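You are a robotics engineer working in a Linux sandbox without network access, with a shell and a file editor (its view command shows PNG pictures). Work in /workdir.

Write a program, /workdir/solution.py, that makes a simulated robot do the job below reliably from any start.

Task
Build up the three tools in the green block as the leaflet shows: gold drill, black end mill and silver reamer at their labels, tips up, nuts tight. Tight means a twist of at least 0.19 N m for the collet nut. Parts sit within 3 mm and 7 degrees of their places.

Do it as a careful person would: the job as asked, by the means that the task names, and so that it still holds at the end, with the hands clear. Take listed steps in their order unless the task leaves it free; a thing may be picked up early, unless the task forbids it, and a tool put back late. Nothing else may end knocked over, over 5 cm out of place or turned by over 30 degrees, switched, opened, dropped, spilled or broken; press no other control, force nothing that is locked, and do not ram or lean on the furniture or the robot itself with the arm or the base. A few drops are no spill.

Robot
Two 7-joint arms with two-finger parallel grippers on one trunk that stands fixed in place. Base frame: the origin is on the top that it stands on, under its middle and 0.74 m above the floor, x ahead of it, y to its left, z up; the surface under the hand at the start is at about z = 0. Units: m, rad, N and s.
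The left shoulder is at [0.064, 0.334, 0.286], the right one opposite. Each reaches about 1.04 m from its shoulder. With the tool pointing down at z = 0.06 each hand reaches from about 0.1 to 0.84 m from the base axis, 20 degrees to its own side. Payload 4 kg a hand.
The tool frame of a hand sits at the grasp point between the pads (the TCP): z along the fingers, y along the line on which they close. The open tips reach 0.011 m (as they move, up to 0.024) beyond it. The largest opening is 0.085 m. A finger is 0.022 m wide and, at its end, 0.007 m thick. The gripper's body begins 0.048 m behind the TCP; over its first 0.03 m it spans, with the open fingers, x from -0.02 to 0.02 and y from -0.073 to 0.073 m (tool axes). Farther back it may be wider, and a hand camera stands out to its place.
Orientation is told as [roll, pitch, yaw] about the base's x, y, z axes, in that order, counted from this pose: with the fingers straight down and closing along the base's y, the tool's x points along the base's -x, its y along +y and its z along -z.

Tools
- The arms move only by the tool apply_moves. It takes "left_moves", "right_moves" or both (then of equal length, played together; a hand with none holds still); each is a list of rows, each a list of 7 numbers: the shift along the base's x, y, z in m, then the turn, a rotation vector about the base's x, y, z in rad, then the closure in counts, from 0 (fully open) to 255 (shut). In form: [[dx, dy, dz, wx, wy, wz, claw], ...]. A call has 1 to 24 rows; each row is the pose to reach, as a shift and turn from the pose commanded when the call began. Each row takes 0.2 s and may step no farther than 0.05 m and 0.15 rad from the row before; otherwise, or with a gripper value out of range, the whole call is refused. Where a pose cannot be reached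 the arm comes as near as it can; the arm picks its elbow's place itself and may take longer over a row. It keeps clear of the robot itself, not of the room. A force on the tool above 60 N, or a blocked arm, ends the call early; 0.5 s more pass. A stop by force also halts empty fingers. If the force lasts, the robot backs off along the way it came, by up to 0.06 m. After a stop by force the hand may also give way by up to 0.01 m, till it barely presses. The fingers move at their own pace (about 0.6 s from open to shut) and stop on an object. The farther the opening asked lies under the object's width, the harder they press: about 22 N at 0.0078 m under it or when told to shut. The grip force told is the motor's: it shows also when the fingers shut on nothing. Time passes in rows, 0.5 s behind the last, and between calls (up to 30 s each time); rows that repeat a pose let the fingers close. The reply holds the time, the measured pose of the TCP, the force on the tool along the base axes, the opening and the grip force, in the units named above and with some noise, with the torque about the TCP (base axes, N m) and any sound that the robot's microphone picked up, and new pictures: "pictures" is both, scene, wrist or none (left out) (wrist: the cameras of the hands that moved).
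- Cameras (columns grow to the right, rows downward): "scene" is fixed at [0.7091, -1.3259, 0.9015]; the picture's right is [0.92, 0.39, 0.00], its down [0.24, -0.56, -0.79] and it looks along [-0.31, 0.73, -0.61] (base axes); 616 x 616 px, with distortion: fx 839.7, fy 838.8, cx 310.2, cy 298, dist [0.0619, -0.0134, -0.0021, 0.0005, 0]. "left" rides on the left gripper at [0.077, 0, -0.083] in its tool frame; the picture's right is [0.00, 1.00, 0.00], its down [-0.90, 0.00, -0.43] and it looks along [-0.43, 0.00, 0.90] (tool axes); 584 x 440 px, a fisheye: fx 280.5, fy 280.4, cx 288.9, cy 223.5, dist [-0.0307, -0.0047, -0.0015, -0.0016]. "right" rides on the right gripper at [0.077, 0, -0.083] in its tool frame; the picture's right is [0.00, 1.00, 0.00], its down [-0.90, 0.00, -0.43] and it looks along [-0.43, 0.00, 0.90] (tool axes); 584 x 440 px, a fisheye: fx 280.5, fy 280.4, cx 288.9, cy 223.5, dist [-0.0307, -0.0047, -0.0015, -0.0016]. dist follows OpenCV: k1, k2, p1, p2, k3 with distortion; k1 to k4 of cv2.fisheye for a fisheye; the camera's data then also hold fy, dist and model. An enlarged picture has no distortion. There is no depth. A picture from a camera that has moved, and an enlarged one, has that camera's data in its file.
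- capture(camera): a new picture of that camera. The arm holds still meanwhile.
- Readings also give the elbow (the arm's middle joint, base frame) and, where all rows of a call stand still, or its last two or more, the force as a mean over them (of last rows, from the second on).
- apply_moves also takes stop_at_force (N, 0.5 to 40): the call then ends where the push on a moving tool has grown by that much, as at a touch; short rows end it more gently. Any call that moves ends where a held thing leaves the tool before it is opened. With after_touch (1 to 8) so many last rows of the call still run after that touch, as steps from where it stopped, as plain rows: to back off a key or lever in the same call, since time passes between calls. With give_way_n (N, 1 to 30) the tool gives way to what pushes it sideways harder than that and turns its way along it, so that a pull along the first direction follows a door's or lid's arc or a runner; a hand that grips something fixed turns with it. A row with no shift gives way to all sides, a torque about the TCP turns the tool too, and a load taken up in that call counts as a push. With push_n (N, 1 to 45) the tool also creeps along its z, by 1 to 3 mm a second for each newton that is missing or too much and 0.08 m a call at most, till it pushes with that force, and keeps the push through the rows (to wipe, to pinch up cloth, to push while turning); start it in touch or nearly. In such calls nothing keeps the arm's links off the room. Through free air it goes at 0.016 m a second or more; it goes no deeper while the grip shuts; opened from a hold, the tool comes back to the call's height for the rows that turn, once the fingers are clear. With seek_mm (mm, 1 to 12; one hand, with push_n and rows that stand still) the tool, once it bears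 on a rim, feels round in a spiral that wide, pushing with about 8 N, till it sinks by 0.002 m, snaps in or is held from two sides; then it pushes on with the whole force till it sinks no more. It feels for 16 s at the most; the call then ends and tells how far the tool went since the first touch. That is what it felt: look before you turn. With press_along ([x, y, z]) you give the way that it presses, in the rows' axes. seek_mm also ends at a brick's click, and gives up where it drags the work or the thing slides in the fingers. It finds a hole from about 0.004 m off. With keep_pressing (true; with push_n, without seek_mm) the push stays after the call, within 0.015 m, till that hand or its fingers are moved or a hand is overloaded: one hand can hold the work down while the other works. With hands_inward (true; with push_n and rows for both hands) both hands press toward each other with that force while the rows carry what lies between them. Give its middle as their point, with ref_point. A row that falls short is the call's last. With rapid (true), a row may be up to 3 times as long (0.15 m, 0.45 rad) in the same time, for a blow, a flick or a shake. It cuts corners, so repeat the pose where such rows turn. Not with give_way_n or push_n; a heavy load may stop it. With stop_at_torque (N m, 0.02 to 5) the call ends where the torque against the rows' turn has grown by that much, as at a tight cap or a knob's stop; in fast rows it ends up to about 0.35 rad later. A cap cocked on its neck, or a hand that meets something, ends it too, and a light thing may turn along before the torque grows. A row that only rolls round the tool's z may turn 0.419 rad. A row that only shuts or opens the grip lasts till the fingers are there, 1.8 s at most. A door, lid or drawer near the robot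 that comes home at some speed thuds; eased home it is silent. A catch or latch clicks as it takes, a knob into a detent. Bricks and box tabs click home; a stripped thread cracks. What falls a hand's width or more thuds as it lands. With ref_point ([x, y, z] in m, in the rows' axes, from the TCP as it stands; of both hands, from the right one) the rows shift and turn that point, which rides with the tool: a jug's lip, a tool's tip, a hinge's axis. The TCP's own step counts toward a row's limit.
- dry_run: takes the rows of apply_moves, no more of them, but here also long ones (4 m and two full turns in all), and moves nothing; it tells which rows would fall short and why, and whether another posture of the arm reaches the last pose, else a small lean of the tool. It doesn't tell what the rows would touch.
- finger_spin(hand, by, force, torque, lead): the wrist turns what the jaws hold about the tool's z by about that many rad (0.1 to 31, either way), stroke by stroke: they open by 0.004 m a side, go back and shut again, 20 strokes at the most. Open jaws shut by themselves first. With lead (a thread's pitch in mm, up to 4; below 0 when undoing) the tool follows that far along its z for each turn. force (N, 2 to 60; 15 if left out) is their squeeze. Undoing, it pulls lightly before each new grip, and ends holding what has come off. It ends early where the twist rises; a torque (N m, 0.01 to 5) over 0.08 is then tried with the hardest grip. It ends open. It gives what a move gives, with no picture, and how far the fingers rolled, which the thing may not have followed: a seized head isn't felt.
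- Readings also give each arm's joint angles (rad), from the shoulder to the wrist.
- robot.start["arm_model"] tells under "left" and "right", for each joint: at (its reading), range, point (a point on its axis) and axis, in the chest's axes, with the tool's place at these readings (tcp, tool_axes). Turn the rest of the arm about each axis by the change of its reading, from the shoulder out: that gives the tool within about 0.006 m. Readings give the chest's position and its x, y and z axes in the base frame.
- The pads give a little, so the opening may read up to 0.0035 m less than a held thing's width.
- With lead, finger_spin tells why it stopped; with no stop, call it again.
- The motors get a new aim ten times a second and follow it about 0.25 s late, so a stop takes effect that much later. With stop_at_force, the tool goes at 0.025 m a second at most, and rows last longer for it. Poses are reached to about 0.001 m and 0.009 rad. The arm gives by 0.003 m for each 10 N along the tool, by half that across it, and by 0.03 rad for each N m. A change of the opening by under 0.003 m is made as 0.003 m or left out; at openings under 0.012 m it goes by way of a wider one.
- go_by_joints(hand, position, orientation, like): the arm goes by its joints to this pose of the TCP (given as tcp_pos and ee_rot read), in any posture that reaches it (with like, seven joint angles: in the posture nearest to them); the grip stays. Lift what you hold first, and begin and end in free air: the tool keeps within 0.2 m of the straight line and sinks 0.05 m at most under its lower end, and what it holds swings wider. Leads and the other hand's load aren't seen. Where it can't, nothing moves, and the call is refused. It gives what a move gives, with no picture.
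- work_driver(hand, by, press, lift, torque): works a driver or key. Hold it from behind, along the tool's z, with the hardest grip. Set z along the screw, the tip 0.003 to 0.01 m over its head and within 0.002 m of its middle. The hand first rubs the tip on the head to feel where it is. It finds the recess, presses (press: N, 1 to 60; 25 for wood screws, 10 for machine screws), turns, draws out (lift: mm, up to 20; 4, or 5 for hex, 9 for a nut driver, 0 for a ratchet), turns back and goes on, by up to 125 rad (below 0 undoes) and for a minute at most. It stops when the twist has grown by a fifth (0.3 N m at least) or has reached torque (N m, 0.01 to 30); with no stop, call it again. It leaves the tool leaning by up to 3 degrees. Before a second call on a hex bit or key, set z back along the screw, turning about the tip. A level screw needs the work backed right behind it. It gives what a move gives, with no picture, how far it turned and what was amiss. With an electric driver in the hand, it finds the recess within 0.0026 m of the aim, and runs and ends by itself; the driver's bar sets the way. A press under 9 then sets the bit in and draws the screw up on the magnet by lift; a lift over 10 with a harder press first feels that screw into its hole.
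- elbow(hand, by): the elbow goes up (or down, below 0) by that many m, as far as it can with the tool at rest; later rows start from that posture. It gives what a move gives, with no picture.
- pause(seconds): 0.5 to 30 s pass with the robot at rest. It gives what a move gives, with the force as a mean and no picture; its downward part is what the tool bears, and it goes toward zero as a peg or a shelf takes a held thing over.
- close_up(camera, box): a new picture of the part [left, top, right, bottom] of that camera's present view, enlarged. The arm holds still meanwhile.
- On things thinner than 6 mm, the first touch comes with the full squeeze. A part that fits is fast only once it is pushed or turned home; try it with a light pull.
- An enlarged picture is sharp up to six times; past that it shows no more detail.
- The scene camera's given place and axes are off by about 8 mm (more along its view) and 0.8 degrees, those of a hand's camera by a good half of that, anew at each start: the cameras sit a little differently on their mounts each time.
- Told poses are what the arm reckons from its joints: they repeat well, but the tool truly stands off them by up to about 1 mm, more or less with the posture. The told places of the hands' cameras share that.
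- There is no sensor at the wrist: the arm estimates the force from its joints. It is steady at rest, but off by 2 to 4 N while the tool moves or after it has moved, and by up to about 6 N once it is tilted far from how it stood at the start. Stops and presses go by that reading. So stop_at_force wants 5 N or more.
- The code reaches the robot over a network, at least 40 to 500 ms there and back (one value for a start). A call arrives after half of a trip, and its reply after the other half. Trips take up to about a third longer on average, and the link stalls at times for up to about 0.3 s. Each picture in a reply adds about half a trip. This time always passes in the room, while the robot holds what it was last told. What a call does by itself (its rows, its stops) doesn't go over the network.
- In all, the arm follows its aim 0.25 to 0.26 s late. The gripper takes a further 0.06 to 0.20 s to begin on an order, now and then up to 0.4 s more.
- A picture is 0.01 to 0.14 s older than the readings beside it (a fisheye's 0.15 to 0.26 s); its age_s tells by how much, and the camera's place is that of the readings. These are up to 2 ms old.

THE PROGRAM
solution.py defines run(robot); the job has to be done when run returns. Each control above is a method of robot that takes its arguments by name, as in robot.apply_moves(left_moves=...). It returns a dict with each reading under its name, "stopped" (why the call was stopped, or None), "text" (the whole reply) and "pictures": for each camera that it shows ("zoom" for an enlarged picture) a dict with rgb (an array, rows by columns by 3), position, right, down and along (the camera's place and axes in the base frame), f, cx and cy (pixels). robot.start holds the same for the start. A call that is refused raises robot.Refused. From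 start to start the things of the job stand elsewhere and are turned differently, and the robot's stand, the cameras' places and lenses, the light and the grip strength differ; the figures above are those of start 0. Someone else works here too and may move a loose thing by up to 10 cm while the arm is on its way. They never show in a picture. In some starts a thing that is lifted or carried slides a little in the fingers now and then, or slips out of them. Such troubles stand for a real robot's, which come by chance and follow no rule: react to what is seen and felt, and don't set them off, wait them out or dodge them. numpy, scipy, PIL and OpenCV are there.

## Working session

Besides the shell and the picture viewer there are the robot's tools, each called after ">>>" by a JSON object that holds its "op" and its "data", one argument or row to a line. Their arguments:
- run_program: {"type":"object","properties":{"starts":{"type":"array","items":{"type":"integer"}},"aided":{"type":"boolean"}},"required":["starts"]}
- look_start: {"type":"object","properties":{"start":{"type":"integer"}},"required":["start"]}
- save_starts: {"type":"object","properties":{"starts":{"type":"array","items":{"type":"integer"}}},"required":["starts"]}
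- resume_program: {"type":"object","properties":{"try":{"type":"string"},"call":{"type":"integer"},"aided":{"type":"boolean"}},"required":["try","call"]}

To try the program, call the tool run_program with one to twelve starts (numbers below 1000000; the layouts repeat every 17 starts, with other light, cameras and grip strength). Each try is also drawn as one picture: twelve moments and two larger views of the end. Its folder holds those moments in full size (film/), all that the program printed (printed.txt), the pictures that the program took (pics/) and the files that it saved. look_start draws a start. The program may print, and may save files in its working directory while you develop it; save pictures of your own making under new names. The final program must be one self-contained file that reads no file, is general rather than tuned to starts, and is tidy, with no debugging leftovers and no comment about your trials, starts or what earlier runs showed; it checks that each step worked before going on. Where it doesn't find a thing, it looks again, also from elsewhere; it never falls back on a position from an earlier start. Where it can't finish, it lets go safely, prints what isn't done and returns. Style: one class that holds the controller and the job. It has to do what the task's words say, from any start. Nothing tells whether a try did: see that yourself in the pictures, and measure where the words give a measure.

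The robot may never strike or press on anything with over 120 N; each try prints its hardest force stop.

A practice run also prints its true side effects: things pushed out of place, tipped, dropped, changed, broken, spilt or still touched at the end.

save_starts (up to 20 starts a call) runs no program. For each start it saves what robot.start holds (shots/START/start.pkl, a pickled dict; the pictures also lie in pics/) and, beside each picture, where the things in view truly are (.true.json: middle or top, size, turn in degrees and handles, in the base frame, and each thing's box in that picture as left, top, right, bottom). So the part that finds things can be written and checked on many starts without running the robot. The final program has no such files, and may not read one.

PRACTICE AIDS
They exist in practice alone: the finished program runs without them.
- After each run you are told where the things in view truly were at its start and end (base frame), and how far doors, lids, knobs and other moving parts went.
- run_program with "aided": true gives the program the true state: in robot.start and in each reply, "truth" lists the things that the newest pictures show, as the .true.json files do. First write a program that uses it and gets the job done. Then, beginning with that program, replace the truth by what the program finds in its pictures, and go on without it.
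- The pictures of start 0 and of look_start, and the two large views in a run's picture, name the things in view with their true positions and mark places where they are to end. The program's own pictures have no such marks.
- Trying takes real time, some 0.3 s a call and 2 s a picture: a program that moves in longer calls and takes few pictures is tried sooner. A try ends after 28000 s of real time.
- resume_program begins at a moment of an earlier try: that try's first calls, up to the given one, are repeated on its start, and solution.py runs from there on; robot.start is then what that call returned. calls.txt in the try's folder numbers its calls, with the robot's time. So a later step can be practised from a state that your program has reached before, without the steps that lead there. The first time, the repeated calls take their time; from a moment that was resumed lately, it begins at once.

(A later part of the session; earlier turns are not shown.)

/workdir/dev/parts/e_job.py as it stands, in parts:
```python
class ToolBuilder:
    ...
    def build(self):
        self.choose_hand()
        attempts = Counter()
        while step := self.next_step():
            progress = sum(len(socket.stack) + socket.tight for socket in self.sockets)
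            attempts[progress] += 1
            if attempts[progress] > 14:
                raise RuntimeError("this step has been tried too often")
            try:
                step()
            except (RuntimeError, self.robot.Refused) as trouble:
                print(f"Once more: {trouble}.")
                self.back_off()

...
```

>>> {"op": "run_program", "data": {
  "starts": [102,110,120,203,207,208,209,213],
  "aided": true
}}

```text
start 102: the program ran to its end; ended at 2083 s after 1000 calls; force stops 0; side effects: none; picture: runs/034_start102/film.png
truly, at the start (base frame, m): collet chuck middle [0.187, 0.009, 0.049], turned -23.0 degrees; collet middle [0.22, -0.332, 0.018], turned 100.0 degrees; twist drill middle [0.469, -0.522, 0.044], turned -34.0 degrees; collet chuck middle [0.318, -0.168, 0.049], turned -52.0 degrees; collet middle [0.626, -0.586, 0.018], turned 29.0 degrees; end mill middle [0.508, -0.462, 0.041], turned -34.0 degrees; collet chuck middle [0.108, -0.218, 0.049], turned -8.0 degrees; collet middle [0.337, -0.529, 0.018], turned -154.0 degrees; reamer middle [0.429, -0.582, 0.046], turned -34.0 degrees; collet nut middle [0.477, -0.614, 0.035], turned -34.0 degrees; collet nut middle [0.517, -0.554, 0.035], turned -34.0 degrees; collet nut middle [0.557, -0.494, 0.035], turned -34.0 degrees; collet stand middle [0.469, -0.522, 0.012], turned -34.0 degrees; leaflet middle [0.547, -0.086, 0.133], turned -35.0 degrees
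truly, at the end (base frame, m): collet chuck middle [0.297, -0.269, 0.063], turned 134.0 degrees; collet middle [0.364, -0.336, 0.106], turned 112.0 degrees; twist drill middle [0.23, -0.201, 0.126], turned 21.0 degrees; collet chuck middle [0.23, -0.201, 0.063], turned -46.0 degrees; collet middle [0.297, -0.269, 0.105], turned 65.0 degrees; end mill middle [0.297, -0.269, 0.123], turned 57.0 degrees; collet chuck middle [0.364, -0.336, 0.063], turned 135.0 degrees; collet middle [0.229, -0.202, 0.106], turned -141.0 degrees; reamer middle [0.364, -0.336, 0.128], turned 13.0 degrees; collet nut middle [0.23, -0.201, 0.113], turned 27.0 degrees; collet nut middle [0.364, -0.336, 0.113], turned -14.0 degrees; collet nut middle [0.297, -0.269, 0.113], turned -51.0 degrees; leaflet middle [0.547, -0.086, 0.133], turned -35.0 degrees; collet stand middle [0.469, -0.522, 0.012], turned -34.0 degrees; blue holder stand middle [0.071, -0.099, 0.028], turned -45.0 degrees
[998 2079s] The three tools are built and their nuts are tight.
[1000 2082s] real 3292 pics 241 MB 256

start 110: the program ran to its end; ended at 3203 s after 1664 calls; force stops 0; side effects: collet nut is still touched; picture: runs/034_start110/film.png
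truly, at the start (base frame, m): collet chuck middle [0.204, -0.335, 0.049], turned 47.0 degrees; collet middle [0.619, -0.446, 0.018], turned 71.0 degrees; twist drill middle [0.417, -0.54, 0.044], turned -39.0 degrees; collet chuck middle [0.406, -0.229, 0.049], turned 160.0 degrees; collet middle [0.324, -0.161, 0.018], turned 112.0 degrees; end mill middle [0.462, -0.484, 0.041], turned -39.0 degrees; collet chuck middle [0.258, -0.118, 0.049], turned -40.0 degrees; collet middle [0.591, -0.573, 0.018], turned 30.0 degrees; reamer middle [0.372, -0.596, 0.046], turned -39.0 degrees; collet nut middle [0.417, -0.633, 0.035], turned -39.0 degrees; collet nut middle [0.462, -0.577, 0.035], turned -39.0 degrees; collet nut middle [0.507, -0.521, 0.035], turned -39.0 degrees; leaflet middle [0.53, -0.069, 0.133], turned -45.0 degrees; collet stand middle [0.417, -0.54, 0.012], turned -39.0 degrees
truly, at the end (base frame, m): collet chuck middle [0.364, -0.336, 0.063], turned -46.0 degrees; collet middle [0.23, -0.202, 0.106], turned 112.0 degrees; twist drill middle [0.23, -0.202, 0.126], turned -15.0 degrees; collet chuck middle [0.297, -0.269, 0.063], turned 134.0 degrees; collet middle [0.365, -0.336, 0.106], turned 38.0 degrees; end mill middle [0.297, -0.269, 0.123], turned 70.0 degrees; collet chuck middle [0.23, -0.202, 0.063], turned 134.0 degrees; collet middle [0.297, -0.269, 0.106], turned 70.0 degrees; reamer middle [0.365, -0.336, 0.128], turned -28.0 degrees; collet nut middle [0.365, -0.336, 0.113], turned 38.0 degrees; collet nut middle [0.23, -0.202, 0.113], turned 23.0 degrees; collet nut middle [0.297, -0.269, 0.113], turned -19.0 degrees; collet stand middle [0.417, -0.54, 0.012], turned -39.0 degrees; leaflet middle [0.534, -0.061, 0.133],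 turned -44.0 degrees; blue holder stand middle [0.071, -0.099, 0.028], turned -45.0 degrees
[1665 3202s] CRASH ~~~~~~~~~^^^^^^^^^^^^^
  File "solution.py", line 1579, in f
    if s.t > CFG.get('LIMIT', 1600) or s.n > CFG.get('CALLS', 1e9): raise KeyboardInterrupt('dev limit')
                                                                    ^^^^^^^^^^^^^^^^^^^^^^^^^^^^^^^^^^^^
KeyboardInterrupt: dev limit

[1665 3202s] real 4817 pics 486 MB 267

start 120: the program ran to its end; ended at 3143 s after 1359 calls; force stops 0; side effects: none; picture: runs/034_start120/film.png
truly, at the start (base frame, m): collet chuck middle [0.379, -0.169, 0.049], turned -19.0 degrees; collet middle [0.25, -0.426, 0.018], turned 170.0 degrees; twist drill middle [0.434, -0.547, 0.044], turned -74.0 degrees; collet chuck middle [0.238, -0.038, 0.049], turned -105.0 degrees; collet middle [0.221, -0.342, 0.018], turned 58.0 degrees; end mill middle [0.503, -0.527, 0.041], turned -74.0 degrees; collet chuck middle [0.15, -0.195, 0.049], turned 25.0 degrees; collet middle [0.293, -0.154, 0.018], turned 32.0 degrees; reamer middle [0.365, -0.567, 0.046], turned -74.0 degrees; collet nut middle [0.381, -0.622, 0.035], turned -74.0 degrees; collet nut middle [0.45, -0.602, 0.035], turned -74.0 degrees; collet nut middle [0.519, -0.582, 0.035], turned -74.0 degrees; leaflet middle [0.531, -0.078, 0.133], turned -48.0 degrees; collet stand middle [0.434, -0.547, 0.012], turned -74.0 degrees
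truly, at the end (base frame, m): collet chuck middle [0.364, -0.336, 0.063], turned -46.0 degrees; collet middle [0.364, -0.336, 0.106], turned 171.0 degrees; twist drill middle [0.23, -0.201, 0.126], turned -81.0 degrees; collet chuck middle [0.297, -0.269, 0.063], turned 135.0 degrees; collet middle [0.23, -0.201, 0.106], turned 64.0 degrees; end mill middle [0.297, -0.269, 0.123], turned -74.0 degrees; collet chuck middle [0.23, -0.201, 0.063], turned -46.0 degrees; collet middle [0.297, -0.269, 0.106], turned -1.0 degrees; reamer middle [0.355, -0.438, 0.04], turned -63.0 degrees; collet nut middle [0.381, -0.622, 0.035], turned -74.0 degrees; collet nut middle [0.45, -0.602, 0.035], turned -74.0 degrees; collet nut middle [0.519, -0.582, 0.035], turned -74.0 degrees; collet stand middle [0.434, -0.547, 0.012], turned -74.0 degrees; leaflet middle [0.531, -0.078, 0.133], turned -48.0 degrees
[1357 3140s] Stopped: can't find: reamer.
[1359 3142s] real 4340 pics 409 MB 265

start 203: the program ran to its end; ended at 1243 s after 579 calls; force stops 0; side effects: collet chuck on the floor; picture: runs/034_start203/film.png
truly, at the start (base frame, m): collet chuck middle [0.192, 0.436, 0.049], turned -140.0 degrees; collet middle [0.207, 0.528, 0.018], turned 163.0 degrees; twist drill middle [0.137, 0.133, 0.044], turned -141.0 degrees; collet chuck middle [0.271, 0.573, 0.049], turned -11.0 degrees; collet middle [0.342, 0.283, 0.018], turned 113.0 degrees; end mill middle [0.182, 0.076, 0.041], turned -141.0 degrees; collet chuck middle [0.411, 0.5, 0.049], turned 76.0 degrees; collet middle [0.316, 0.232, 0.011], turned 90.0 degrees; reamer middle [0.092, 0.189, 0.046], turned -141.0 degrees; collet nut middle [0.046, 0.153, 0.035], turned -141.0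 degrees; collet nut middle [0.091, 0.097, 0.035], turned -141.0 degrees; collet nut middle [0.136, 0.04, 0.035], turned -141.0 degrees; leaflet middle [0.483, 0.088, 0.133], turned -140.0 degrees; blue holder stand middle [0.467, 0.566, 0.028], turned -135.0 degrees; collet stand middle [0.137, 0.133, 0.012], turned -141.0 degrees
truly, at the end (base frame, m): collet middle [0.207, 0.528, 0.018], turned 163.0 degrees; twist drill middle [0.137, 0.133, 0.044], turned -141.0 degrees; collet chuck middle [0.364, 0.407, 0.063], turned -136.0 degrees; collet middle [0.342, 0.283, 0.018], turned 113.0 degrees; end mill middle [0.182, 0.076, 0.041], turned -141.0 degrees; collet chuck middle [0.297, 0.339, 0.063], turned 45.0 degrees; collet middle [0.316, 0.232, 0.011], turned 90.0 degrees; reamer middle [0.092, 0.189, 0.046], turned -141.0 degrees; collet nut middle [0.046, 0.153, 0.035], turned -141.0 degrees; collet nut middle [0.091, 0.097, 0.035], turned -141.0 degrees; collet nut middle [0.136, 0.04, 0.035], turned -141.0 degrees; leaflet middle [0.483, 0.088, 0.133], turned -140.0 degrees; collet stand middle [0.137, 0.133, 0.012], turned -141.0 degrees
[578 1242s] Stopped: can't find: chuck.
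[579 1243s] real 1842 pics 197 MB 248

start 207: the program ran to its end; ended at 2260 s after 1041 calls; force stops 0; side effects: none; picture: runs/034_start207/film.png
truly, at the start (base frame, m): collet chuck middle [0.235, 0.366, 0.049], turned -27.0 degrees; collet middle [0.197, 0.427, 0.018], turned 80.0 degrees; twist drill middle [0.094, 0.119, 0.044], turned -133.0 degrees; collet chuck middle [0.449, 0.241, 0.049], turned -77.0 degrees; collet middle [0.406, 0.184, 0.018], turned 175.0 degrees; end mill middle [0.147, 0.071, 0.041], turned -133.0 degrees; collet chuck middle [0.247, 0.516, 0.049], turned -34.0 degrees; collet middle [0.181, 0.33, 0.018], turned -148.0 degrees; reamer middle [0.042, 0.168, 0.046], turned -133.0 degrees; collet nut middle [0.002, 0.126, 0.035], turned -133.0 degrees; collet nut middle [0.055, 0.077, 0.035], turned -133.0 degrees; collet nut middle [0.108, 0.028, 0.035], turned -133.0 degrees; leaflet middle [0.494, 0.007, 0.133], turned -140.0 degrees; blue holder stand middle [0.467, 0.495, 0.028], turned -135.0 degrees; collet stand middle [0.094, 0.119, 0.012], turned -133.0 degrees
truly, at the end (base frame, m): collet chuck middle [0.23, 0.201, 0.063], turned -136.0 degrees; collet middle [0.23, 0.201, 0.106], turned -122.0 degrees; twist drill middle [0.364, 0.336, 0.126], turned -125.0 degrees; collet chuck middle [0.297, 0.269, 0.063], turned -136.0 degrees; collet middle [0.297, 0.269, 0.106], turned -173.0 degrees; end mill middle [0.297, 0.269, 0.123], turned -99.0 degrees; collet chuck middle [0.364, 0.336, 0.063], turned -136.0 degrees; collet middle [0.364, 0.336, 0.106], turned -175.0 degrees; reamer middle [0.23, 0.201, 0.128], turned 116.0 degrees; collet nut middle [0.23, 0.201, 0.113],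 turned -44.0 degrees; collet nut middle [0.364, 0.336, 0.113], turned -72.0 degrees; collet nut middle [0.297, 0.269, 0.113], turned -70.0 degrees; leaflet middle [0.494, 0.007, 0.133], turned -140.0 degrees; collet stand middle [0.094, 0.119, 0.012], turned -133.0 degrees; blue holder stand middle [0.467, 0.495, 0.028], turned -135.0 degrees
[1039 2257s] The three tools are built and their nuts are tight.
[1041 2260s] real 3566 pics 243 MB 269

start 208: the program ran to its end; ended at 2054 s after 896 calls; force stops 0; side effects: none; picture: runs/034_start208/film.png
truly, at the start (base frame, m): collet chuck middle [0.146, -0.354, 0.023], turned -45.0 degrees; collet middle [0.545, -0.407, 0.018], turned -83.0 degrees; twist drill middle [0.414, -0.587, 0.044], turned -49.0 degrees; collet chuck middle [0.187, -0.111, 0.049], turned -152.0 degrees; collet middle [0.174, -0.376, 0.018], turned 162.0 degrees; end mill middle [0.468, -0.539, 0.041], turned -49.0 degrees; collet chuck middle [0.366, -0.252, 0.049], turned 147.0 degrees; collet middle [0.223, -0.446, 0.018], turned -11.0 degrees; reamer middle [0.36, -0.635, 0.046], turned -49.0 degrees; collet nut middle [0.398, -0.678, 0.035], turned -49.0 degrees; collet nut middle [0.452, -0.63, 0.035], turned -49.0 degrees; collet nut middle [0.506, -0.583, 0.035], turned -49.0 degrees; leaflet middle [0.399, -0.008, 0.133], turned -37.0 degrees; collet stand middle [0.414, -0.587, 0.012], turned -49.0 degrees
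truly, at the end (base frame, m): collet chuck middle [0.329, -0.371, 0.063], turned -45.0 degrees; collet middle [0.262, -0.305, 0.106], turned -68.0 degrees; twist drill middle [0.144, -0.168, 0.005], turned 176.0 degrees; collet chuck middle [0.262, -0.304, 0.063], turned 135.0 degrees; collet middle [0.194, -0.237, 0.106], turned -108.0 degrees; end mill middle [0.262, -0.305, 0.123], turned 133.0 degrees; collet chuck middle [0.194, -0.237, 0.063], turned -45.0 degrees; collet middle [0.329, -0.371, 0.106], turned -169.0 degrees; reamer middle [0.36, -0.635, 0.046], turned -49.0 degrees; collet nut middle [0.398, -0.678, 0.035], turned -49.0 degrees; collet nut middle [0.452, -0.63, 0.035], turned -49.0 degrees; collet nut middle [0.476, -0.588, 0.035], turned -50.0 degrees; blue holder stand middle [0.035, -0.134, 0.028], turned -45.0 degrees; leaflet middle [0.399, -0.008, 0.133], turned -37.0 degrees
[893 2049s] Stopped: this step has been tried too often.
[896 2053s] real 3046 pics 277 MB 245

start 209: the program ran to its end; ended at 1799 s after 874 calls; force stops 0; side effects: none; picture: runs/034_start209/film.png
truly, at the start (base frame, m): collet chuck middle [0.195, -0.097, 0.049], turned 126.0 degrees; collet middle [0.41, -0.232, 0.018], turned 123.0 degrees; twist drill middle [0.534, -0.463, 0.044], turned -62.0 degrees; collet chuck middle [0.252, -0.426, 0.049], turned -8.0 degrees; collet middle [0.32, -0.157, 0.011], turned 175.0 degrees; end mill middle [0.597, -0.43, 0.041], turned -62.0 degrees; collet chuck middle [0.374, -0.178, 0.049], turned -47.0 degrees; collet middle [0.335, -0.384, 0.026], turned -20.0 degrees; reamer middle [0.47, -0.497, 0.046], turned -62.0 degrees; collet nut middle [0.497, -0.548, 0.035],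 turned -62.0 degrees; collet nut middle [0.561, -0.514, 0.035], turned -62.0 degrees; collet nut middle [0.624, -0.481, 0.035], turned -62.0 degrees; leaflet middle [0.439, 0.003, 0.133], turned -47.0 degrees; collet stand middle [0.534, -0.463, 0.012], turned -62.0 degrees
truly, at the end (base frame, m): collet chuck middle [0.23, -0.202, 0.063], turned 135.0 degrees; collet middle [0.297, -0.269, 0.106], turned 126.0 degrees; twist drill middle [0.23, -0.202, 0.126], turned -39.0 degrees; collet chuck middle [0.364, -0.336, 0.063], turned -46.0 degrees; collet middle [0.364, -0.336, 0.105], turned -96.0 degrees; end mill middle [0.297, -0.269, 0.123], turned -6.0 degrees; collet chuck middle [0.297, -0.269, 0.063], turned 134.0 degrees; collet middle [0.23, -0.202, 0.105], turned 55.0 degrees; reamer middle [0.364, -0.336, 0.128], turned -28.0 degrees; collet nut middle [0.364, -0.336, 0.113], turned -88.0 degrees; collet nut middle [0.297, -0.269, 0.113], turned -29.0 degrees; collet nut middle [0.23, -0.202, 0.113], turned -56.0 degrees; leaflet middle [0.439, 0.003, 0.133], turned -47.0 degrees; collet stand middle [0.534, -0.463, 0.012], turned -62.0 degrees; blue holder stand middle [0.071, -0.099, 0.028], turned -45.0 degrees
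[872 1796s] The three tools are built and their nuts are tight.
[874 1799s] real 2919 pics 218 MB 250

start 213: the program ran to its end; ended at 2680 s after 1258 calls; force stops 0; side effects: end mill on the floor; picture: runs/034_start213/film.png
truly, at the start (base frame, m): collet chuck middle [0.159, -0.327, 0.049], turned -35.0 degrees; collet middle [0.661, -0.517, 0.018], turned -113.0 degrees; twist drill middle [0.502, -0.412, 0.044], turned -44.0 degrees; collet chuck middle [0.242, -0.063, 0.022], turned 85.0 degrees; collet middle [0.36, -0.562, 0.018], turned 131.0 degrees; end mill middle [0.551, -0.36, 0.041], turned -44.0 degrees; collet chuck middle [0.404, -0.21, 0.022], turned -23.0 degrees; collet middle [0.24, -0.327, 0.018], turned -88.0 degrees; reamer middle [0.452, -0.464, 0.046], turned -44.0 degrees; collet nut middle [0.494, -0.504, 0.035], turned -44.0 degrees; collet nut middle [0.544, -0.452, 0.035], turned -44.0 degrees; collet nut middle [0.593, -0.4, 0.035], turned -44.0 degrees; leaflet middle [0.461, 0.01, 0.133], turned -50.0 degrees; collet stand middle [0.502, -0.412, 0.012], turned -44.0 degrees
truly, at the end (base frame, m): collet chuck middle [0.297, -0.269, 0.063], turned 135.0 degrees; collet middle [0.297, -0.269, 0.106], turned -80.0 degrees; twist drill middle [0.502, -0.412, 0.044], turned -44.0 degrees; collet chuck middle [0.364, -0.336, 0.063], turned -46.0 degrees; collet middle [0.23, -0.202, 0.106], turned -157.0 degrees; end mill middle [0.555, 0.035, -0.735], turned -145.0 degrees; collet chuck middle [0.23, -0.202, 0.063], turned -45.0 degrees; collet middle [0.364, -0.336, 0.106], turned -95.0 degrees; reamer middle [0.452, -0.464, 0.046], turned -44.0 degrees; collet nut middle [0.494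, -0.504, 0.035], turned -44.0 degrees; collet nut middle [0.544, -0.452, 0.035], turned -44.0 degrees; collet nut middle [0.593, -0.4, 0.035], turned -44.0 degrees; leaflet middle [0.461, 0.01, 0.133], turned -50.0 degrees; blue holder stand middle [0.115, -0.126, 0.028], turned -12.0 degrees
[1257 2679s] Stopped: can't find: reamer.
[1258 2680s] real 3806 pics 398 MB 264
```

```bash
cd /workdir; for s in 102 110 120 203 207 208 209 213; do echo "== $s"; grep -E "DROP|PRINT|UNFOUND" runs/034_start$s/log.txt | sed -E 's/ [0-9]+r\]/]/; s/PRINT //; s/Once more: //' | grep -v "Not done" | awk '/DROP/{d=$0; next} {if(d){print substr(d,1,70); d=""} else print substr($0,1,170)}' | head -30; done
```

```text
== 102
[180 393s] DROP collet [ 0.2571 -0.2641  0.1954  0.002  -0.002   2.618
[269 557s] DROP mill [ 0.4076 -0.3308  0.2258  0.007   0.     -2.618 ]
[308 631s] the mill is out of reach.
[375 763s] DROP drill [ 0.3101 -0.3007  0.2205  0.      0.      2.792 
[635 1379s] DROP reamer [ 0.4013 -0.4974  0.22    0.003   0.005   2.96
[998 2079s] The three tools are built and their nuts are tight.
[1000 2082s] real 3292 pics 241 MB 256
== 110
[178 357s] DROP collet [ 0.5878 -0.4462  0.1943 -0.005  -0.007  -1.04 
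[227 445s] the collet has slipped out of the fingers.
[283 553s] the collet has slipped out of the fingers.
[458 950s] the collet has slipped out of the fingers.
[513 1052s] the collet has slipped out of the fingers.
[811 1681s] DROP mill [ 0.2817 -0.29    0.2233 -0.007   0.003   1.396 
[820 1695s] the mill does not show in its place.
[968 1970s] DROP drill [ 0.26   -0.2584  0.2358  0.002   0.005   0.879
[1029 2080s] the drill is no longer where it was.
[1075 2160s] the drill is no longer where it was.
[1129 2254s] the drill is no longer where it was.
[1194 2377s] the drill is no longer where it was.
[1251 2480s] the drill is no longer where it was.
[1323 2598s] DROP reamer [ 0.3548 -0.5424  0.2376  0.004  -0.002  -1.4
[1391 2716s] the nut does not sit right.
[1657 3189s] the nut is not tight yet.
[1665 3202s] CRASH ~~~~~~~~~^^^^^^^^^^^^^
[1665 3202s] real 4817 pics 486 MB 267
== 120
[194 432s] DROP collet [ 0.2115 -0.314   0.1946  0.     -0.177   2.799
[301 685s] DROP mill [ 0.4796 -0.4993  0.2273  0.     -0.002   0.351 ]
[365 809s] DROP drill [ 0.269  -0.2439  0.2392  0.002   0.009  -1.571 
[881 2068s] DROP reamer [ 0.3544 -0.4387  0.2441 -0.002  -0.003   1.04
[1350 3126s] UNFOUND {'name': 'reamer', 'centre': [0.355, -0.438, 0.04], 'size': [0.01, 0.01, 0.08], 'yaw': -63.0, 'tilt': 0, 'foot_top_z': [0.0, 0.08]}
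[1357 3140s] Stopped: can't find: reamer.
[1359 3142s] real 4340 pics 409 MB 265
== 203
[129 262s] the chuck has slipped out of the fingers.
[578 1242s] UNFOUND {'name': 'collet chuck', 'centre': [0.042, 0.713, -0.718], 'size': [0.043, 0.046, 0.098], 'yaw': -37.0, 'tilt': 74, 'foot_top_z': [-0.762, -0.674]}
[578 1242s] Stopped: can't find: chuck.
[579 1243s] real 1842 pics 197 MB 248
== 207
[182 399s] DROP collet [ 0.3498  0.344   0.1918  0.002  -0.347  -2.623
[192 421s] the collet does not show in its place.
[266 583s] the collet has slipped out of the fingers.
[355 798s] DROP mill [0.1365 0.0712 0.2483 0.     0.     2.444 ]
[424 936s] DROP drill [ 0.3163  0.3165  0.2391  0.     -0.18    1.745 
[640 1421s] DROP reamer [ 0.245   0.1961  0.2265 -0.005  -0.351   1.4 
[651 1442s] the reamer does not show in its place.
[1039 2257s] The three tools are built and their nuts are tight.
[1041 2260s] real 3566 pics 243 MB 269
== 208
[139 322s] the fingers touched something on their way to the chuck.
[265 615s] DROP collet [ 0.2409 -0.3318  0.2205  0.004  -0.176   2.618
[403 918s] DROP mill [ 0.3544 -0.4003  0.2226 -0.002   0.005   0.347 ]
[528 1229s] DROP drill [ 0.3051 -0.432   0.2243  0.     -0.176   2.274
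[626 1417s] the drill does not show in its place.
[850 1939s] the drill does not show in its place.
[893 2049s] Stopped: this step has been tried too often.
[896 2053s] real 3046 pics 277 MB 245
== 209
[182 411s] DROP collet [ 0.3134 -0.381   0.2138  0.002   0.     -2.273
[313 716s] DROP mill [ 0.4875 -0.379   0.2458  0.002   0.002  -3.133 ]
[464 1015s] the drill has slipped out of the fingers.
[526 1140s] DROP reamer [ 0.4428 -0.4678  0.2193 -0.003  -0.004  -2.79
[872 1796s] The three tools are built and their nuts are tight.
[874 1799s] real 2919 pics 218 MB 250
== 213
[269 582s] DROP mill [ 0.4815 -0.3155  0.2395  0.003   0.003  -1.744 ]
[325 675s] the mill does not show in its place.
[781 1689s] the mill is out of reach.
[1257 2679s] UNFOUND {'name': 'end mill', 'centre': [0.555, 0.035, -0.735], 'size': [0.01, 0.01, 0.07], 'yaw': -145.0, 'tilt': 90, 'foot_top_z': [-0.742, -0.728]}
[1257 2679s] Stopped: can't find: reamer.
[1258 2680s] real 3806 pics 398 MB 264
```

```bash
cd /workdir; f(){ awk -v a=$2 -v b=$3 '{n=substr($1,2)+0} n>=a&&n<=b' runs/034_start$1/log.txt | grep -vE "\] +(apply|go_by)" | sed -E 's/ [0-9]+r\]/]/; s/np.float64//g; s/ +/ /g' | grep -vE "fixtures|stock|hover" | cut -c1-${4:-190}; }; echo 208; f 208 528 900 | grep -vE "inspect.*(nut|collet|chuck) mid.*true tilt 0 " | head -70
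```

```text
208
[528 1229s] DROP drill [ 0.3051 -0.432 0.2243 0. -0.176 2.274 ]
[530 1232s] PRINT Once more: the drill has slipped out of the fingers.
[558 1290s] inspect ['reamer'] [ 0.3605 -0.6338 0.046 ] -> drill mid [ 0.3603 -0.6337 0.044 ] tilt 0.0 score 0.58 ERR [ 0.3 1.3 -2. ] true tilt 0 yaw -49.0 [('drill', 0.58), ('drill', 0.21),
[562 1299s] inspect ['chuck', 'collet'] [ 0.2589 -0.4673 0.012 ] -> reamer mid [ 0.2435 -0.4899 0.005 ] tilt 90.0 score 0.43 ERR [-1.5 -0.9 0. ] true tilt 90 yaw -42.0 [('reamer', 0.5), ('re
[562 1299s] ===== 562 install [(-0.095, 'drill')]
[562 1299s] take drill mid [ 0.2448 -0.4884 0.005 ] tilt 90.0 score 0.43 ERR [-0.2 0.6 0. ] true tilt 90 yaw -42.0 socket -0.095
[571 1321s] taken [ 0.2197 -0.5183 0.0244 -0.005 -0.873 0.857 ] held [-0.036 0. 0.0731] [ 0.6424 -0. -0.7664]
[580 1338s] dead drill mid [ 0.1921 -0.2368 0.1837] tilt 0.4 score 0.69 ERR [ 1.1 0.2 -1.3] true tilt 1 yaw 111.0
[581 1341s] lowered [ 0.1929 -0.2382 0.1215] True
[584 1344s] dead drill mid [ 0.192 -0.2366 0.1839] tilt 0.2 score 0.69 ERR [ 1. -0.6 -1.1] true tilt 2 yaw 111.0
[585 1348s] lowered [ 0.1916 -0.2378 0.1218] True
[588 1350s] dead drill mid [ 0.1927 -0.2382 0.1834] tilt 0.1 score 0.69 ERR [ 1.7 -0.2 -1.6] true tilt 2 yaw 111.0
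[589 1354s] lowered [ 0.1922 -0.2393 0.1217] True
[592 1357s] dead drill mid [ 0.1936 -0.2358 0.1845] tilt 0.1 score 0.69 ERR [ 1.6 -0.8 -1.5] true tilt 2 yaw 111.0
[593 1360s] lowered [ 0.194 -0.2372 0.1215] True
[596 1363s] dead drill mid [ 0.1915 -0.238 0.1839] tilt 0.3 score 0.69 ERR [ 1.5 -1. -1.1] true tilt 3 yaw 111.0
[597 1367s] lowered [ 0.1904 -0.2382 0.1216] True
[600 1370s] dead drill mid [ 0.1937 -0.2384 0.1835] tilt 0.3 score 0.69 ERR [ 1.7 -1.4 -1.5] true tilt 4 yaw 111.0
[601 1373s] lowered [ 0.1949 -0.2391 0.1213] True
[604 1376s] dead drill mid [ 0.1922 -0.235 0.1834] tilt 0.1 score 0.69 ERR [ 2.2 -1. -1.6] true tilt 5 yaw 111.0
[605 1380s] lowered [ 0.1926 -0.2368 0.1215] True
[608 1383s] dead drill mid [ 0.191 -0.2388 0.1845] tilt 0.3 score 0.69 ERR [ 3. -1.8 -1.5] true tilt 6 yaw 111.0
[609 1386s] lowered [ 0.1917 -0.2397 0.1213] True
[612 1389s] dead drill mid [ 0.1944 -0.237 0.1837] tilt 0.3 score 0.69 ERR [ 3.4 -2. -1.3] true tilt 7 yaw 111.0
[613 1393s] lowered [ 0.1949 -0.2365 0.1212] True
[616 1396s] dead drill mid [ 0.1896 -0.2359 0.1836] tilt 0.4 score 0.69 ERR [ 2.6 -1.9 -1.4] true tilt 8 yaw 111.0
[617 1400s] lowered [ 0.1908 -0.2359 0.1172] True
[623 1409s] sight drill mid [ 0.1946 -0.2371 0.1254] tilt 0.8 score 0.43 ERR [-67.4 67.9 2.4] true tilt 0 yaw 133.0 foot 0.0874 axis off [-1.8 0.3 0. ] views [(0.08), (0.42)]
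[626 1417s] sight drill mid [ 0.1939 -0.2369 0.1249] tilt 0.2 score 0.21 ERR [-68.1 68.1 1.9] true tilt 0 yaw 133.0 foot 0.0869 axis off [-1.8 0.3 0. ] views [(0.42), (0.57)]
[626 1417s] PRINT Once more: the drill does not show in its place.
[655 1477s] inspect ['reamer'] [ 0.3603 -0.6337 0.046 ] -> drill mid [ 0.3604 -0.6335 0.044 ] tilt 0.0 score 0.62 ERR [ 0.4 1.5 -2. ] true tilt 0 yaw -49.0 [('drill', 0.62), ('drill', 0.19),
[660 1490s] inspect ['chuck', 'collet'] [ 0.2881 -0.1872 0.012 ] -> reamer mid [ 0.2691 -0.1956 0.005 ] tilt 90.0 score 0.39 ERR [-1.9 -1.6 -5. ] true tilt 83 yaw 115.0 [('reamer', 0.58), ('
[660 1490s] ===== 660 install [(-0.095, 'drill')]
[660 1490s] take drill mid [ 0.2709 -0.1947 0.005 ] tilt 90.0 score 0.39 ERR [-0.1 -0.7 -5. ] true tilt 83 yaw 115.0 socket -0.095
[661 1494s] take drill mid [ 0.2709 -0.1947 0.005 ] tilt 90.0 score 0.39 ERR [-0.1 -0.7 -5. ] true tilt 83 yaw 115.0 socket None
[694 1573s] inspect ['reamer'] [ 0.3604 -0.6335 0.046 ] -> drill mid [ 0.3606 -0.6337 0.044 ] tilt 0.0 score 0.64 ERR [ 0.6 1.3 -2. ] true tilt 0 yaw -49.0 [('drill', 0.64), ('drill', 0.26),
[700 1588s] inspect ['chuck', 'collet'] [ 0.2689 -0.1342 0.012 ] -> reamer mid [ 0.2558 -0.1484 0.005 ] tilt 90.0 score 0.37 ERR [-1.2 -1.4 0. ] true tilt 90 yaw 139.0 [('reamer', 0.4), ('re
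[700 1588s] ===== 700 install [(-0.095, 'drill')]
[700 1588s] take drill mid [ 0.2571 -0.1469 0.005 ] tilt 90.0 score 0.37 ERR [0.1 0.1 0. ] true tilt 90 yaw 139.0 socket -0.095
[701 1591s] take drill mid [ 0.2571 -0.1469 0.005 ] tilt 90.0 score 0.37 ERR [0.1 0.1 0. ] true tilt 90 yaw 139.0 socket None
[735 1679s] inspect ['reamer'] [ 0.3606 -0.6337 0.046 ] -> drill mid [ 0.3604 -0.634 0.044 ] tilt 0.0 score 0.63 ERR [ 0.4 1. -2. ] true tilt 0 yaw -49.0 [('drill', 0.63), ('drill', 0.25), (
[740 1693s] inspect ['chuck', 'collet'] [ 0.3199 -0.1851 0.012 ] -> reamer mid [ 0.2991 -0.1923 0.005 ] tilt 90.0 score 0.51 ERR [-1.9 -2.3 0. ] true tilt 90 yaw -58.0 [('reamer', 0.53), ('r
[740 1693s] ===== 740 install [(-0.095, 'drill')]
[740 1693s] take drill mid [ 0.3008 -0.1912 0.005 ] tilt 90.0 score 0.51 ERR [-0.2 -1.2 0. ] true tilt 90 yaw -58.0 socket -0.095
[741 1697s] take drill mid [ 0.3008 -0.1912 0.005 ] tilt 90.0 score 0.51 ERR [-0.2 -1.2 0. ] true tilt 90 yaw -58.0 socket None
[775 1779s] inspect ['reamer'] [ 0.3604 -0.634 0.046 ] -> drill mid [ 0.3604 -0.6334 0.044 ] tilt 0.0 score 0.60 ERR [ 0.4 1.6 -2. ] true tilt 0 yaw -49.0 [('drill', 0.6), ('drill', 0.21), (
[780 1792s] inspect ['chuck', 'collet'] [ 0.2371 -0.1364 0.012 ] -> reamer mid [ 0.2624 -0.1255 0.005 ] tilt 90.0 score 0.53 ERR [-1.6 -2.5 0. ] true tilt 90 yaw 115.0 [('reamer', 0.67), ('r
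[780 1792s] ===== 780 install [(-0.095, 'drill')]
[780 1792s] take drill mid [ 0.2642 -0.1246 0.005 ] tilt 90.0 score 0.53 ERR [ 0.2 -1.6 0. ] true tilt 90 yaw 115.0 socket -0.095
[781 1795s] take drill mid [ 0.2642 -0.1246 0.005 ] tilt 90.0 score 0.53 ERR [ 0.2 -1.6 0. ] true tilt 90 yaw 115.0 socket None
[788 1811s] taken [ 0.2467 -0.1315 0.026 -0.004 -0.003 -2.7 ] held [0.0559 0. 0.0208] [-1. -0. 0.0032]
[791 1824s] dead drill mid [ 0.4866 -0.4005 0.1395] tilt 90.1 score 0.57 ERR [-0.4 1.5 -0.5] true tilt 90 yaw -30.0
[792 1834s] lowered [ 0.4675 -0.4335 0.005 ] False
[794 1838s] ===== 794 install [(-0.095, 'drill')]
[794 1838s] take drill mid [ 0.4865 -0.4004 0.005 ] tilt 90.0 score 0.00 ERR [ -0.5 1.6 -135. ] true tilt 90 yaw -30.0 socket -0.095
[802 1857s] taken [ 0.5036 -0.371 0.0272 -0.003 0.697 1.051 ] held [0.0421 0. 0.0642] [-0.7669 -0. -0.6417]
[808 1869s] dead drill mid [ 0.1935 -0.2349 0.1837] tilt 0.2 score 0.72 ERR [-0.5 0.1 0.7] true tilt 0 yaw 78.0
[809 1872s] lowered [ 0.1939 -0.234 0.1235] True
[812 1875s] dead drill mid [ 0.1932 -0.2341 0.1836] tilt 0.2 score 0.72 ERR [-1.8 -0.1 0.6] true tilt 0 yaw 78.0
[813 1879s] lowered [ 0.1936 -0.2344 0.1232] True
[816 1882s] dead drill mid [ 0.1937 -0.2363 0.1834] tilt 0.2 score 0.72 ERR [-1.3 0.7 0.4] true tilt 2 yaw 79.0
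[817 1885s] lowered [ 0.1946 -0.2356 0.123 ] True
[820 1888s] dead drill mid [ 0.1953 -0.2339 0.1833] tilt 0.2 score 0.72 ERR [-1.7 1.1 0.3] true tilt 3 yaw 78.0
[821 1891s] lowered [ 0.1947 -0.2329 0.123 ] True
[824 1894s] dead drill mid [ 0.1928 -0.2354 0.1832] tilt 0.3 score 0.72 ERR [-2.2 1.6 0.2] true tilt 4 yaw 78.0
[825 1898s] lowered [ 0.1925 -0.2353 0.1229] True
[828 1901s] dead drill mid [ 0.1952 -0.2359 0.1837] tilt 0.1 score 0.72 ERR [-2.8 1.1 -0.3] true tilt 6 yaw 78.0
[829 1904s] lowered [ 0.1963 -0.2362 0.123 ] True
[832 1907s] dead drill mid [ 0.1942 -0.2331 0.1845] tilt 0.1 score 0.72 ERR [-2.8 1.9 -0.5] true tilt 7 yaw 78.0
[833 1910s] lowered [ 0.1928 -0.2326 0.1227] True
```

```bash
cd /workdir; f(){ awk -v a=$2 -v b=$3 '{n=substr($1,2)+0} n>=a&&n<=b' runs/034_start$1/log.txt | grep -vE "\] +(apply|go_by)" | sed -E 's/ [0-9]+r\]/]/; s/np.float64//g; s/ +/ /g' | grep -vE "fixtures|stock" | cut -c1-${4:-190}; }; echo 213; f 213 269 800 | grep -vE "inspect.*(nut|collet|chuck) mid.*true tilt 0 " | head -50
```

```text
213
[269 582s] DROP mill [ 0.4815 -0.3155 0.2395 0.003 0.003 -1.744 ]
[271 585s] PRINT Once more: the mill has slipped out of the fingers.
[298 636s] inspect ['reamer'] [ 0.4524 -0.4638 0.046 ] -> drill mid [ 0.4524 -0.4628 0.044 ] tilt 0.0 score 0.65 ERR [ 0.4 1.2 -2. ] true tilt 0 yaw -44.0 [('drill', 0.65), ('drill', 0.25), 
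[300 638s] inspect ['drill'] [ 0.5021 -0.4109 0.044 ] -> mill mid [ 0.5035 -0.4122 0.041 ] tilt 0.0 score 0.64 ERR [ 1.5 -0.2 -3. ] true tilt 0 yaw -44.0 [('mill', 0.64), ('mill', 0.3), ('mi
[302 641s] inspect ['reamer'] [ 0.482 -0.3153 0.046 ] -> reamer mid [ 0.4818 -0.317 0.046 ] tilt 0.0 score 0.56 ERR [ 0.8 -0. -13. ] true tilt 0 yaw -43.0 [('reamer', 0.56), ('reamer', 0.56)
[302 641s] ===== 302 install [(0.0, 'mill')]
[302 641s] take mill mid [ 0.4818 -0.317 0.041 ] tilt 0.0 score 0.56 ERR [ 0.8 -0. -18. ] true tilt 0 yaw -43.0 socket 0.0
[307 646s] hover mill mid [ 0.4817 -0.3172 0.041 ] tilt 0.0 score 0.76 ERR [ 0.7 -0.2 -18. ] true tilt 0 yaw -43.0
[310 653s] taken [ 0.4816 -0.3173 0.0762 0. -0.002 -2.444 ] held [0.0003 0. 0.0702] [-0.002 0. -1. ]
[315 657s] dead mill mid [ 0.2967 -0.2686 0.1808] tilt 0.5 score 0.76 ERR [ -0.3 0.4 -18.2] true tilt 1 yaw -28.0
[316 661s] lowered [ 0.2983 -0.2677 0.1045] True
[321 669s] sight mill mid [ 0.2972 -0.2682 0.1216] tilt 0.4 score 0.29 ERR [-154.8 195.8 75.6] true tilt 0 yaw -44.0 foot 0.0866 axis off [-0.1 -0. 0. ] views [(0.43), (0.6)]
[325 675s] sight mill mid [ 0.2969 -0.2683 0.1224] tilt 1.0 score 0.24 ERR [-155.1 195.7 76.4] true tilt 0 yaw -44.0 foot 0.0874 axis off [-0.1 -0. 0. ] views [(0.6), (0.57)]
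[325 675s] PRINT Once more: the mill does not show in its place.
[353 731s] inspect ['reamer'] [ 0.4524 -0.4628 0.046 ] -> drill mid [ 0.4533 -0.464 0.044 ] tilt 0.0 score 0.66 ERR [ 1.3 -0. -2. ] true tilt 0 yaw -44.0 [('drill', 0.66), ('drill', 0.28), (
[355 732s] inspect ['drill'] [ 0.5035 -0.4122 0.044 ] -> mill mid [ 0.5031 -0.4113 0.041 ] tilt 0.0 score 0.63 ERR [ 1.1 0.7 -3. ] true tilt 0 yaw -44.0 [('mill', 0.63), ('mill', 0.35), ('mi
[357 738s] inspect ['chuck', 'collet'] [ 0.1142 -0.3864 0.012 ] -> NOTHING [('reamer', 0.21), ('reamer', 0.17), ('reamer', 0.11)]
[361 744s] inspect ['reamer'] [ 0.5109 -0.2887 0.046 ] -> NOTHING [('reamer', 0.14), ('reamer', 0.14), ('reamer', 0.11)]
[367 754s] inspect ['chuck', 'collet'] [ 0.4281 -0.331 0.02 ] -> NOTHING [('reamer', 0.32), ('reamer', 0.29), ('reamer', 0.29)]
[371 761s] inspect ['reamer'] [ 0.5523 -0.3599 0.046 ] -> NOTHING [('reamer', 0.29), ('reamer', 0.24), ('reamer', 0.13)]
[374 767s] inspect ['chuck', 'collet'] [ 0.1692 -0.1912 0.02 ] -> NOTHING [('reamer', 0.27), ('reamer', 0.19), ('reamer', 0.17)]
[379 776s] inspect ['reamer'] [ 0.4758 -0.3861 0.046 ] -> NOTHING [('reamer', 0.18), ('reamer', 0.13), ('reamer', 0.11)]
[385 789s] inspect ['chuck', 'collet'] [-0.0792 -0.0068 0.012 ] -> NOTHING [('reamer', 0.28), ('reamer', 0.26), ('reamer', 0.05)]
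[393 808s] inspect ['reamer'] [ 0.4329 -0.3699 0.046 ] -> NOTHING [('reamer', 0.14), ('reamer', 0.12), ('reamer', 0.12)]
[395 811s] inspect ['chuck', 'collet'] [ 0.1078 -0.4225 0.012 ] -> NOTHING [('reamer', 0.16), ('reamer', 0.08), ('reamer', 0.08)]
[399 818s] inspect ['reamer'] [ 0.4817 -0.3186 0.046 ] -> NOTHING [('reamer', 0.19), ('reamer', 0.14), ('reamer', 0.1)]
[401 822s] inspect ['chuck', 'collet'] [ 0.1586 -0.2485 0.012 ] -> NOTHING [('reamer', 0.28), ('reamer', 0.11), ('reamer', 0.07)]
[405 829s] inspect ['reamer'] [ 0.5154 -0.4294 0.046 ] -> NOTHING [('reamer', 0.62), ('reamer', 0.24), ('reamer', 0.21)]
[410 842s] REFUSED go_by_joints it found no way there; nothing moved [0.18 0.13 0.17] [-0.19 -0.15 -1.14] [ 1.29 0.68 -0. 1.35 -0.05 1.35 0.71]
[411 842s] REFUSED go_by_joints it found no way there; nothing moved [0.18 0.14 0.18] [-0.19 -0.2 -1.4 ] [ 1.27 0.7 -0. 1.29 -0.08 1.4 0.47]
[412 842s] REFUSED go_by_joints it found no way there; nothing moved [0.1 0.29 0.14] [-0. -0.17 0. ] [ 1.59 0.89 -0. 1.01 0.18 1.25 1.49]
[413 842s] REFUSED go_by_joints it found no way there; nothing moved [0.17 0.14 0.18] [-0.16 -0.24 -1.81] [ 1.24 0.7 -0. 1.3 -0.14 1.39 0.12]
[414 842s] REFUSED go_by_joints it found no way there; nothing moved [0.1 0.29 0.14] [-0. -0.17 0.52] [ 1.58 0.82 -0. 1.16 0.17 1.08 2.01]
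[414 842s] inspect ['chuck', 'collet'] [0.103 0.2945 0.012 ] -> NOTHING []
[420 853s] inspect ['reamer'] [ 0.5307 -0.3162 0.046 ] -> NOTHING [('reamer', 0.18), ('reamer', 0.14), ('reamer', 0.13)]
[426 863s] inspect ['chuck', 'collet'] [ 0.3687 -0.365 0.075 ] -> NOTHING [('reamer', 0.35), ('reamer', 0.35), ('reamer', 0.34)]
[430 871s] REFUSED go_by_joints it found no way there; nothing moved [-0.1 0.05 0.14] [-0. -0.35 -1.57] [ 1.9 0.66 -0. 1.56 -0.11 1.26 -0.27]
[432 873s] inspect ['chuck', 'collet'] [-0.1026 0.0207 0.012 ] -> NOTHING [('reamer', 0.14), ('reamer', 0.11), ('reamer', 0.1)]
[436 882s] inspect ['chuck', 'collet'] [ 0.2392 -0.2781 0.02 ] -> NOTHING [('reamer', 0.19), ('reamer', 0.15), ('reamer', 0.14)]
[442 898s] REFUSED go_by_joints it found no way there; nothing moved [-0.16 0.04 0.14] [-0. -0.17 -2.36] [ 1.99 0.51 -0. 1.78 -0.2 0.93 -1.08]
[443 898s] REFUSED go_by_joints it found no way there; nothing moved [-0.16 0.04 0.14] [ 0. -0.17 -1.57] [ 2.06 0.57 -0. 1.66 -0.09 1.07 -0.44]
[444 898s] REFUSED go_by_joints it found no way there; nothing moved [-0.15 0.05 0.18] [ 0. -0.17 -2.36] [ 1.96 0.47 -0. 1.71 -0.19 1.05 -1.07]
[445 898s] REFUSED go_by_joints it found no way there; nothing moved [-0.17 0.02 0.14] [ 0. 0. -2.09] [ 2.16 0.46 -0. 1.86 -0. 0.83 -1.11]
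[446 898s] REFUSED go_by_joints it found no way there; nothing moved [-0.17 0.01 0.14] [ 0. 0. -1.83] [ 2.15 0.45 -0. 1.87 -0. 0.82 -0.85]
[446 898s] inspect ['chuck', 'collet'] [-0.162 0.0334 0.012 ] -> NOTHING []
[453 916s] inspect ['chuck', 'collet'] [ 0.5998 -0.1972 0.012 ] -> NOTHING [('reamer', 0.16), ('reamer', 0.11), ('reamer', 0.1)]
[474 960s] inspect ['chuck', 'collet'] [ 0.3666 -0.401 0.02 ] -> NOTHING [('reamer', 0.28), ('reamer', 0.27), ('reamer', 0.25)]
[478 969s] inspect ['reamer'] [ 0.5166 -0.4177 0.046 ] -> NOTHING [('reamer', 0.14), ('reamer', 0.12), ('reamer', 0.1)]
[482 975s] inspect ['chuck', 'collet'] [ 0.4281 -0.3267 0.02 ] -> NOTHING [('reamer', 0.32), ('reamer', 0.28), ('reamer', 0.27)]
[486 982s] inspect ['reamer'] [ 0.4956 -0.5335 0.046 ] -> NOTHING [('reamer', 0.12), ('reamer', 0.09), ('reamer', 0.08)]
```

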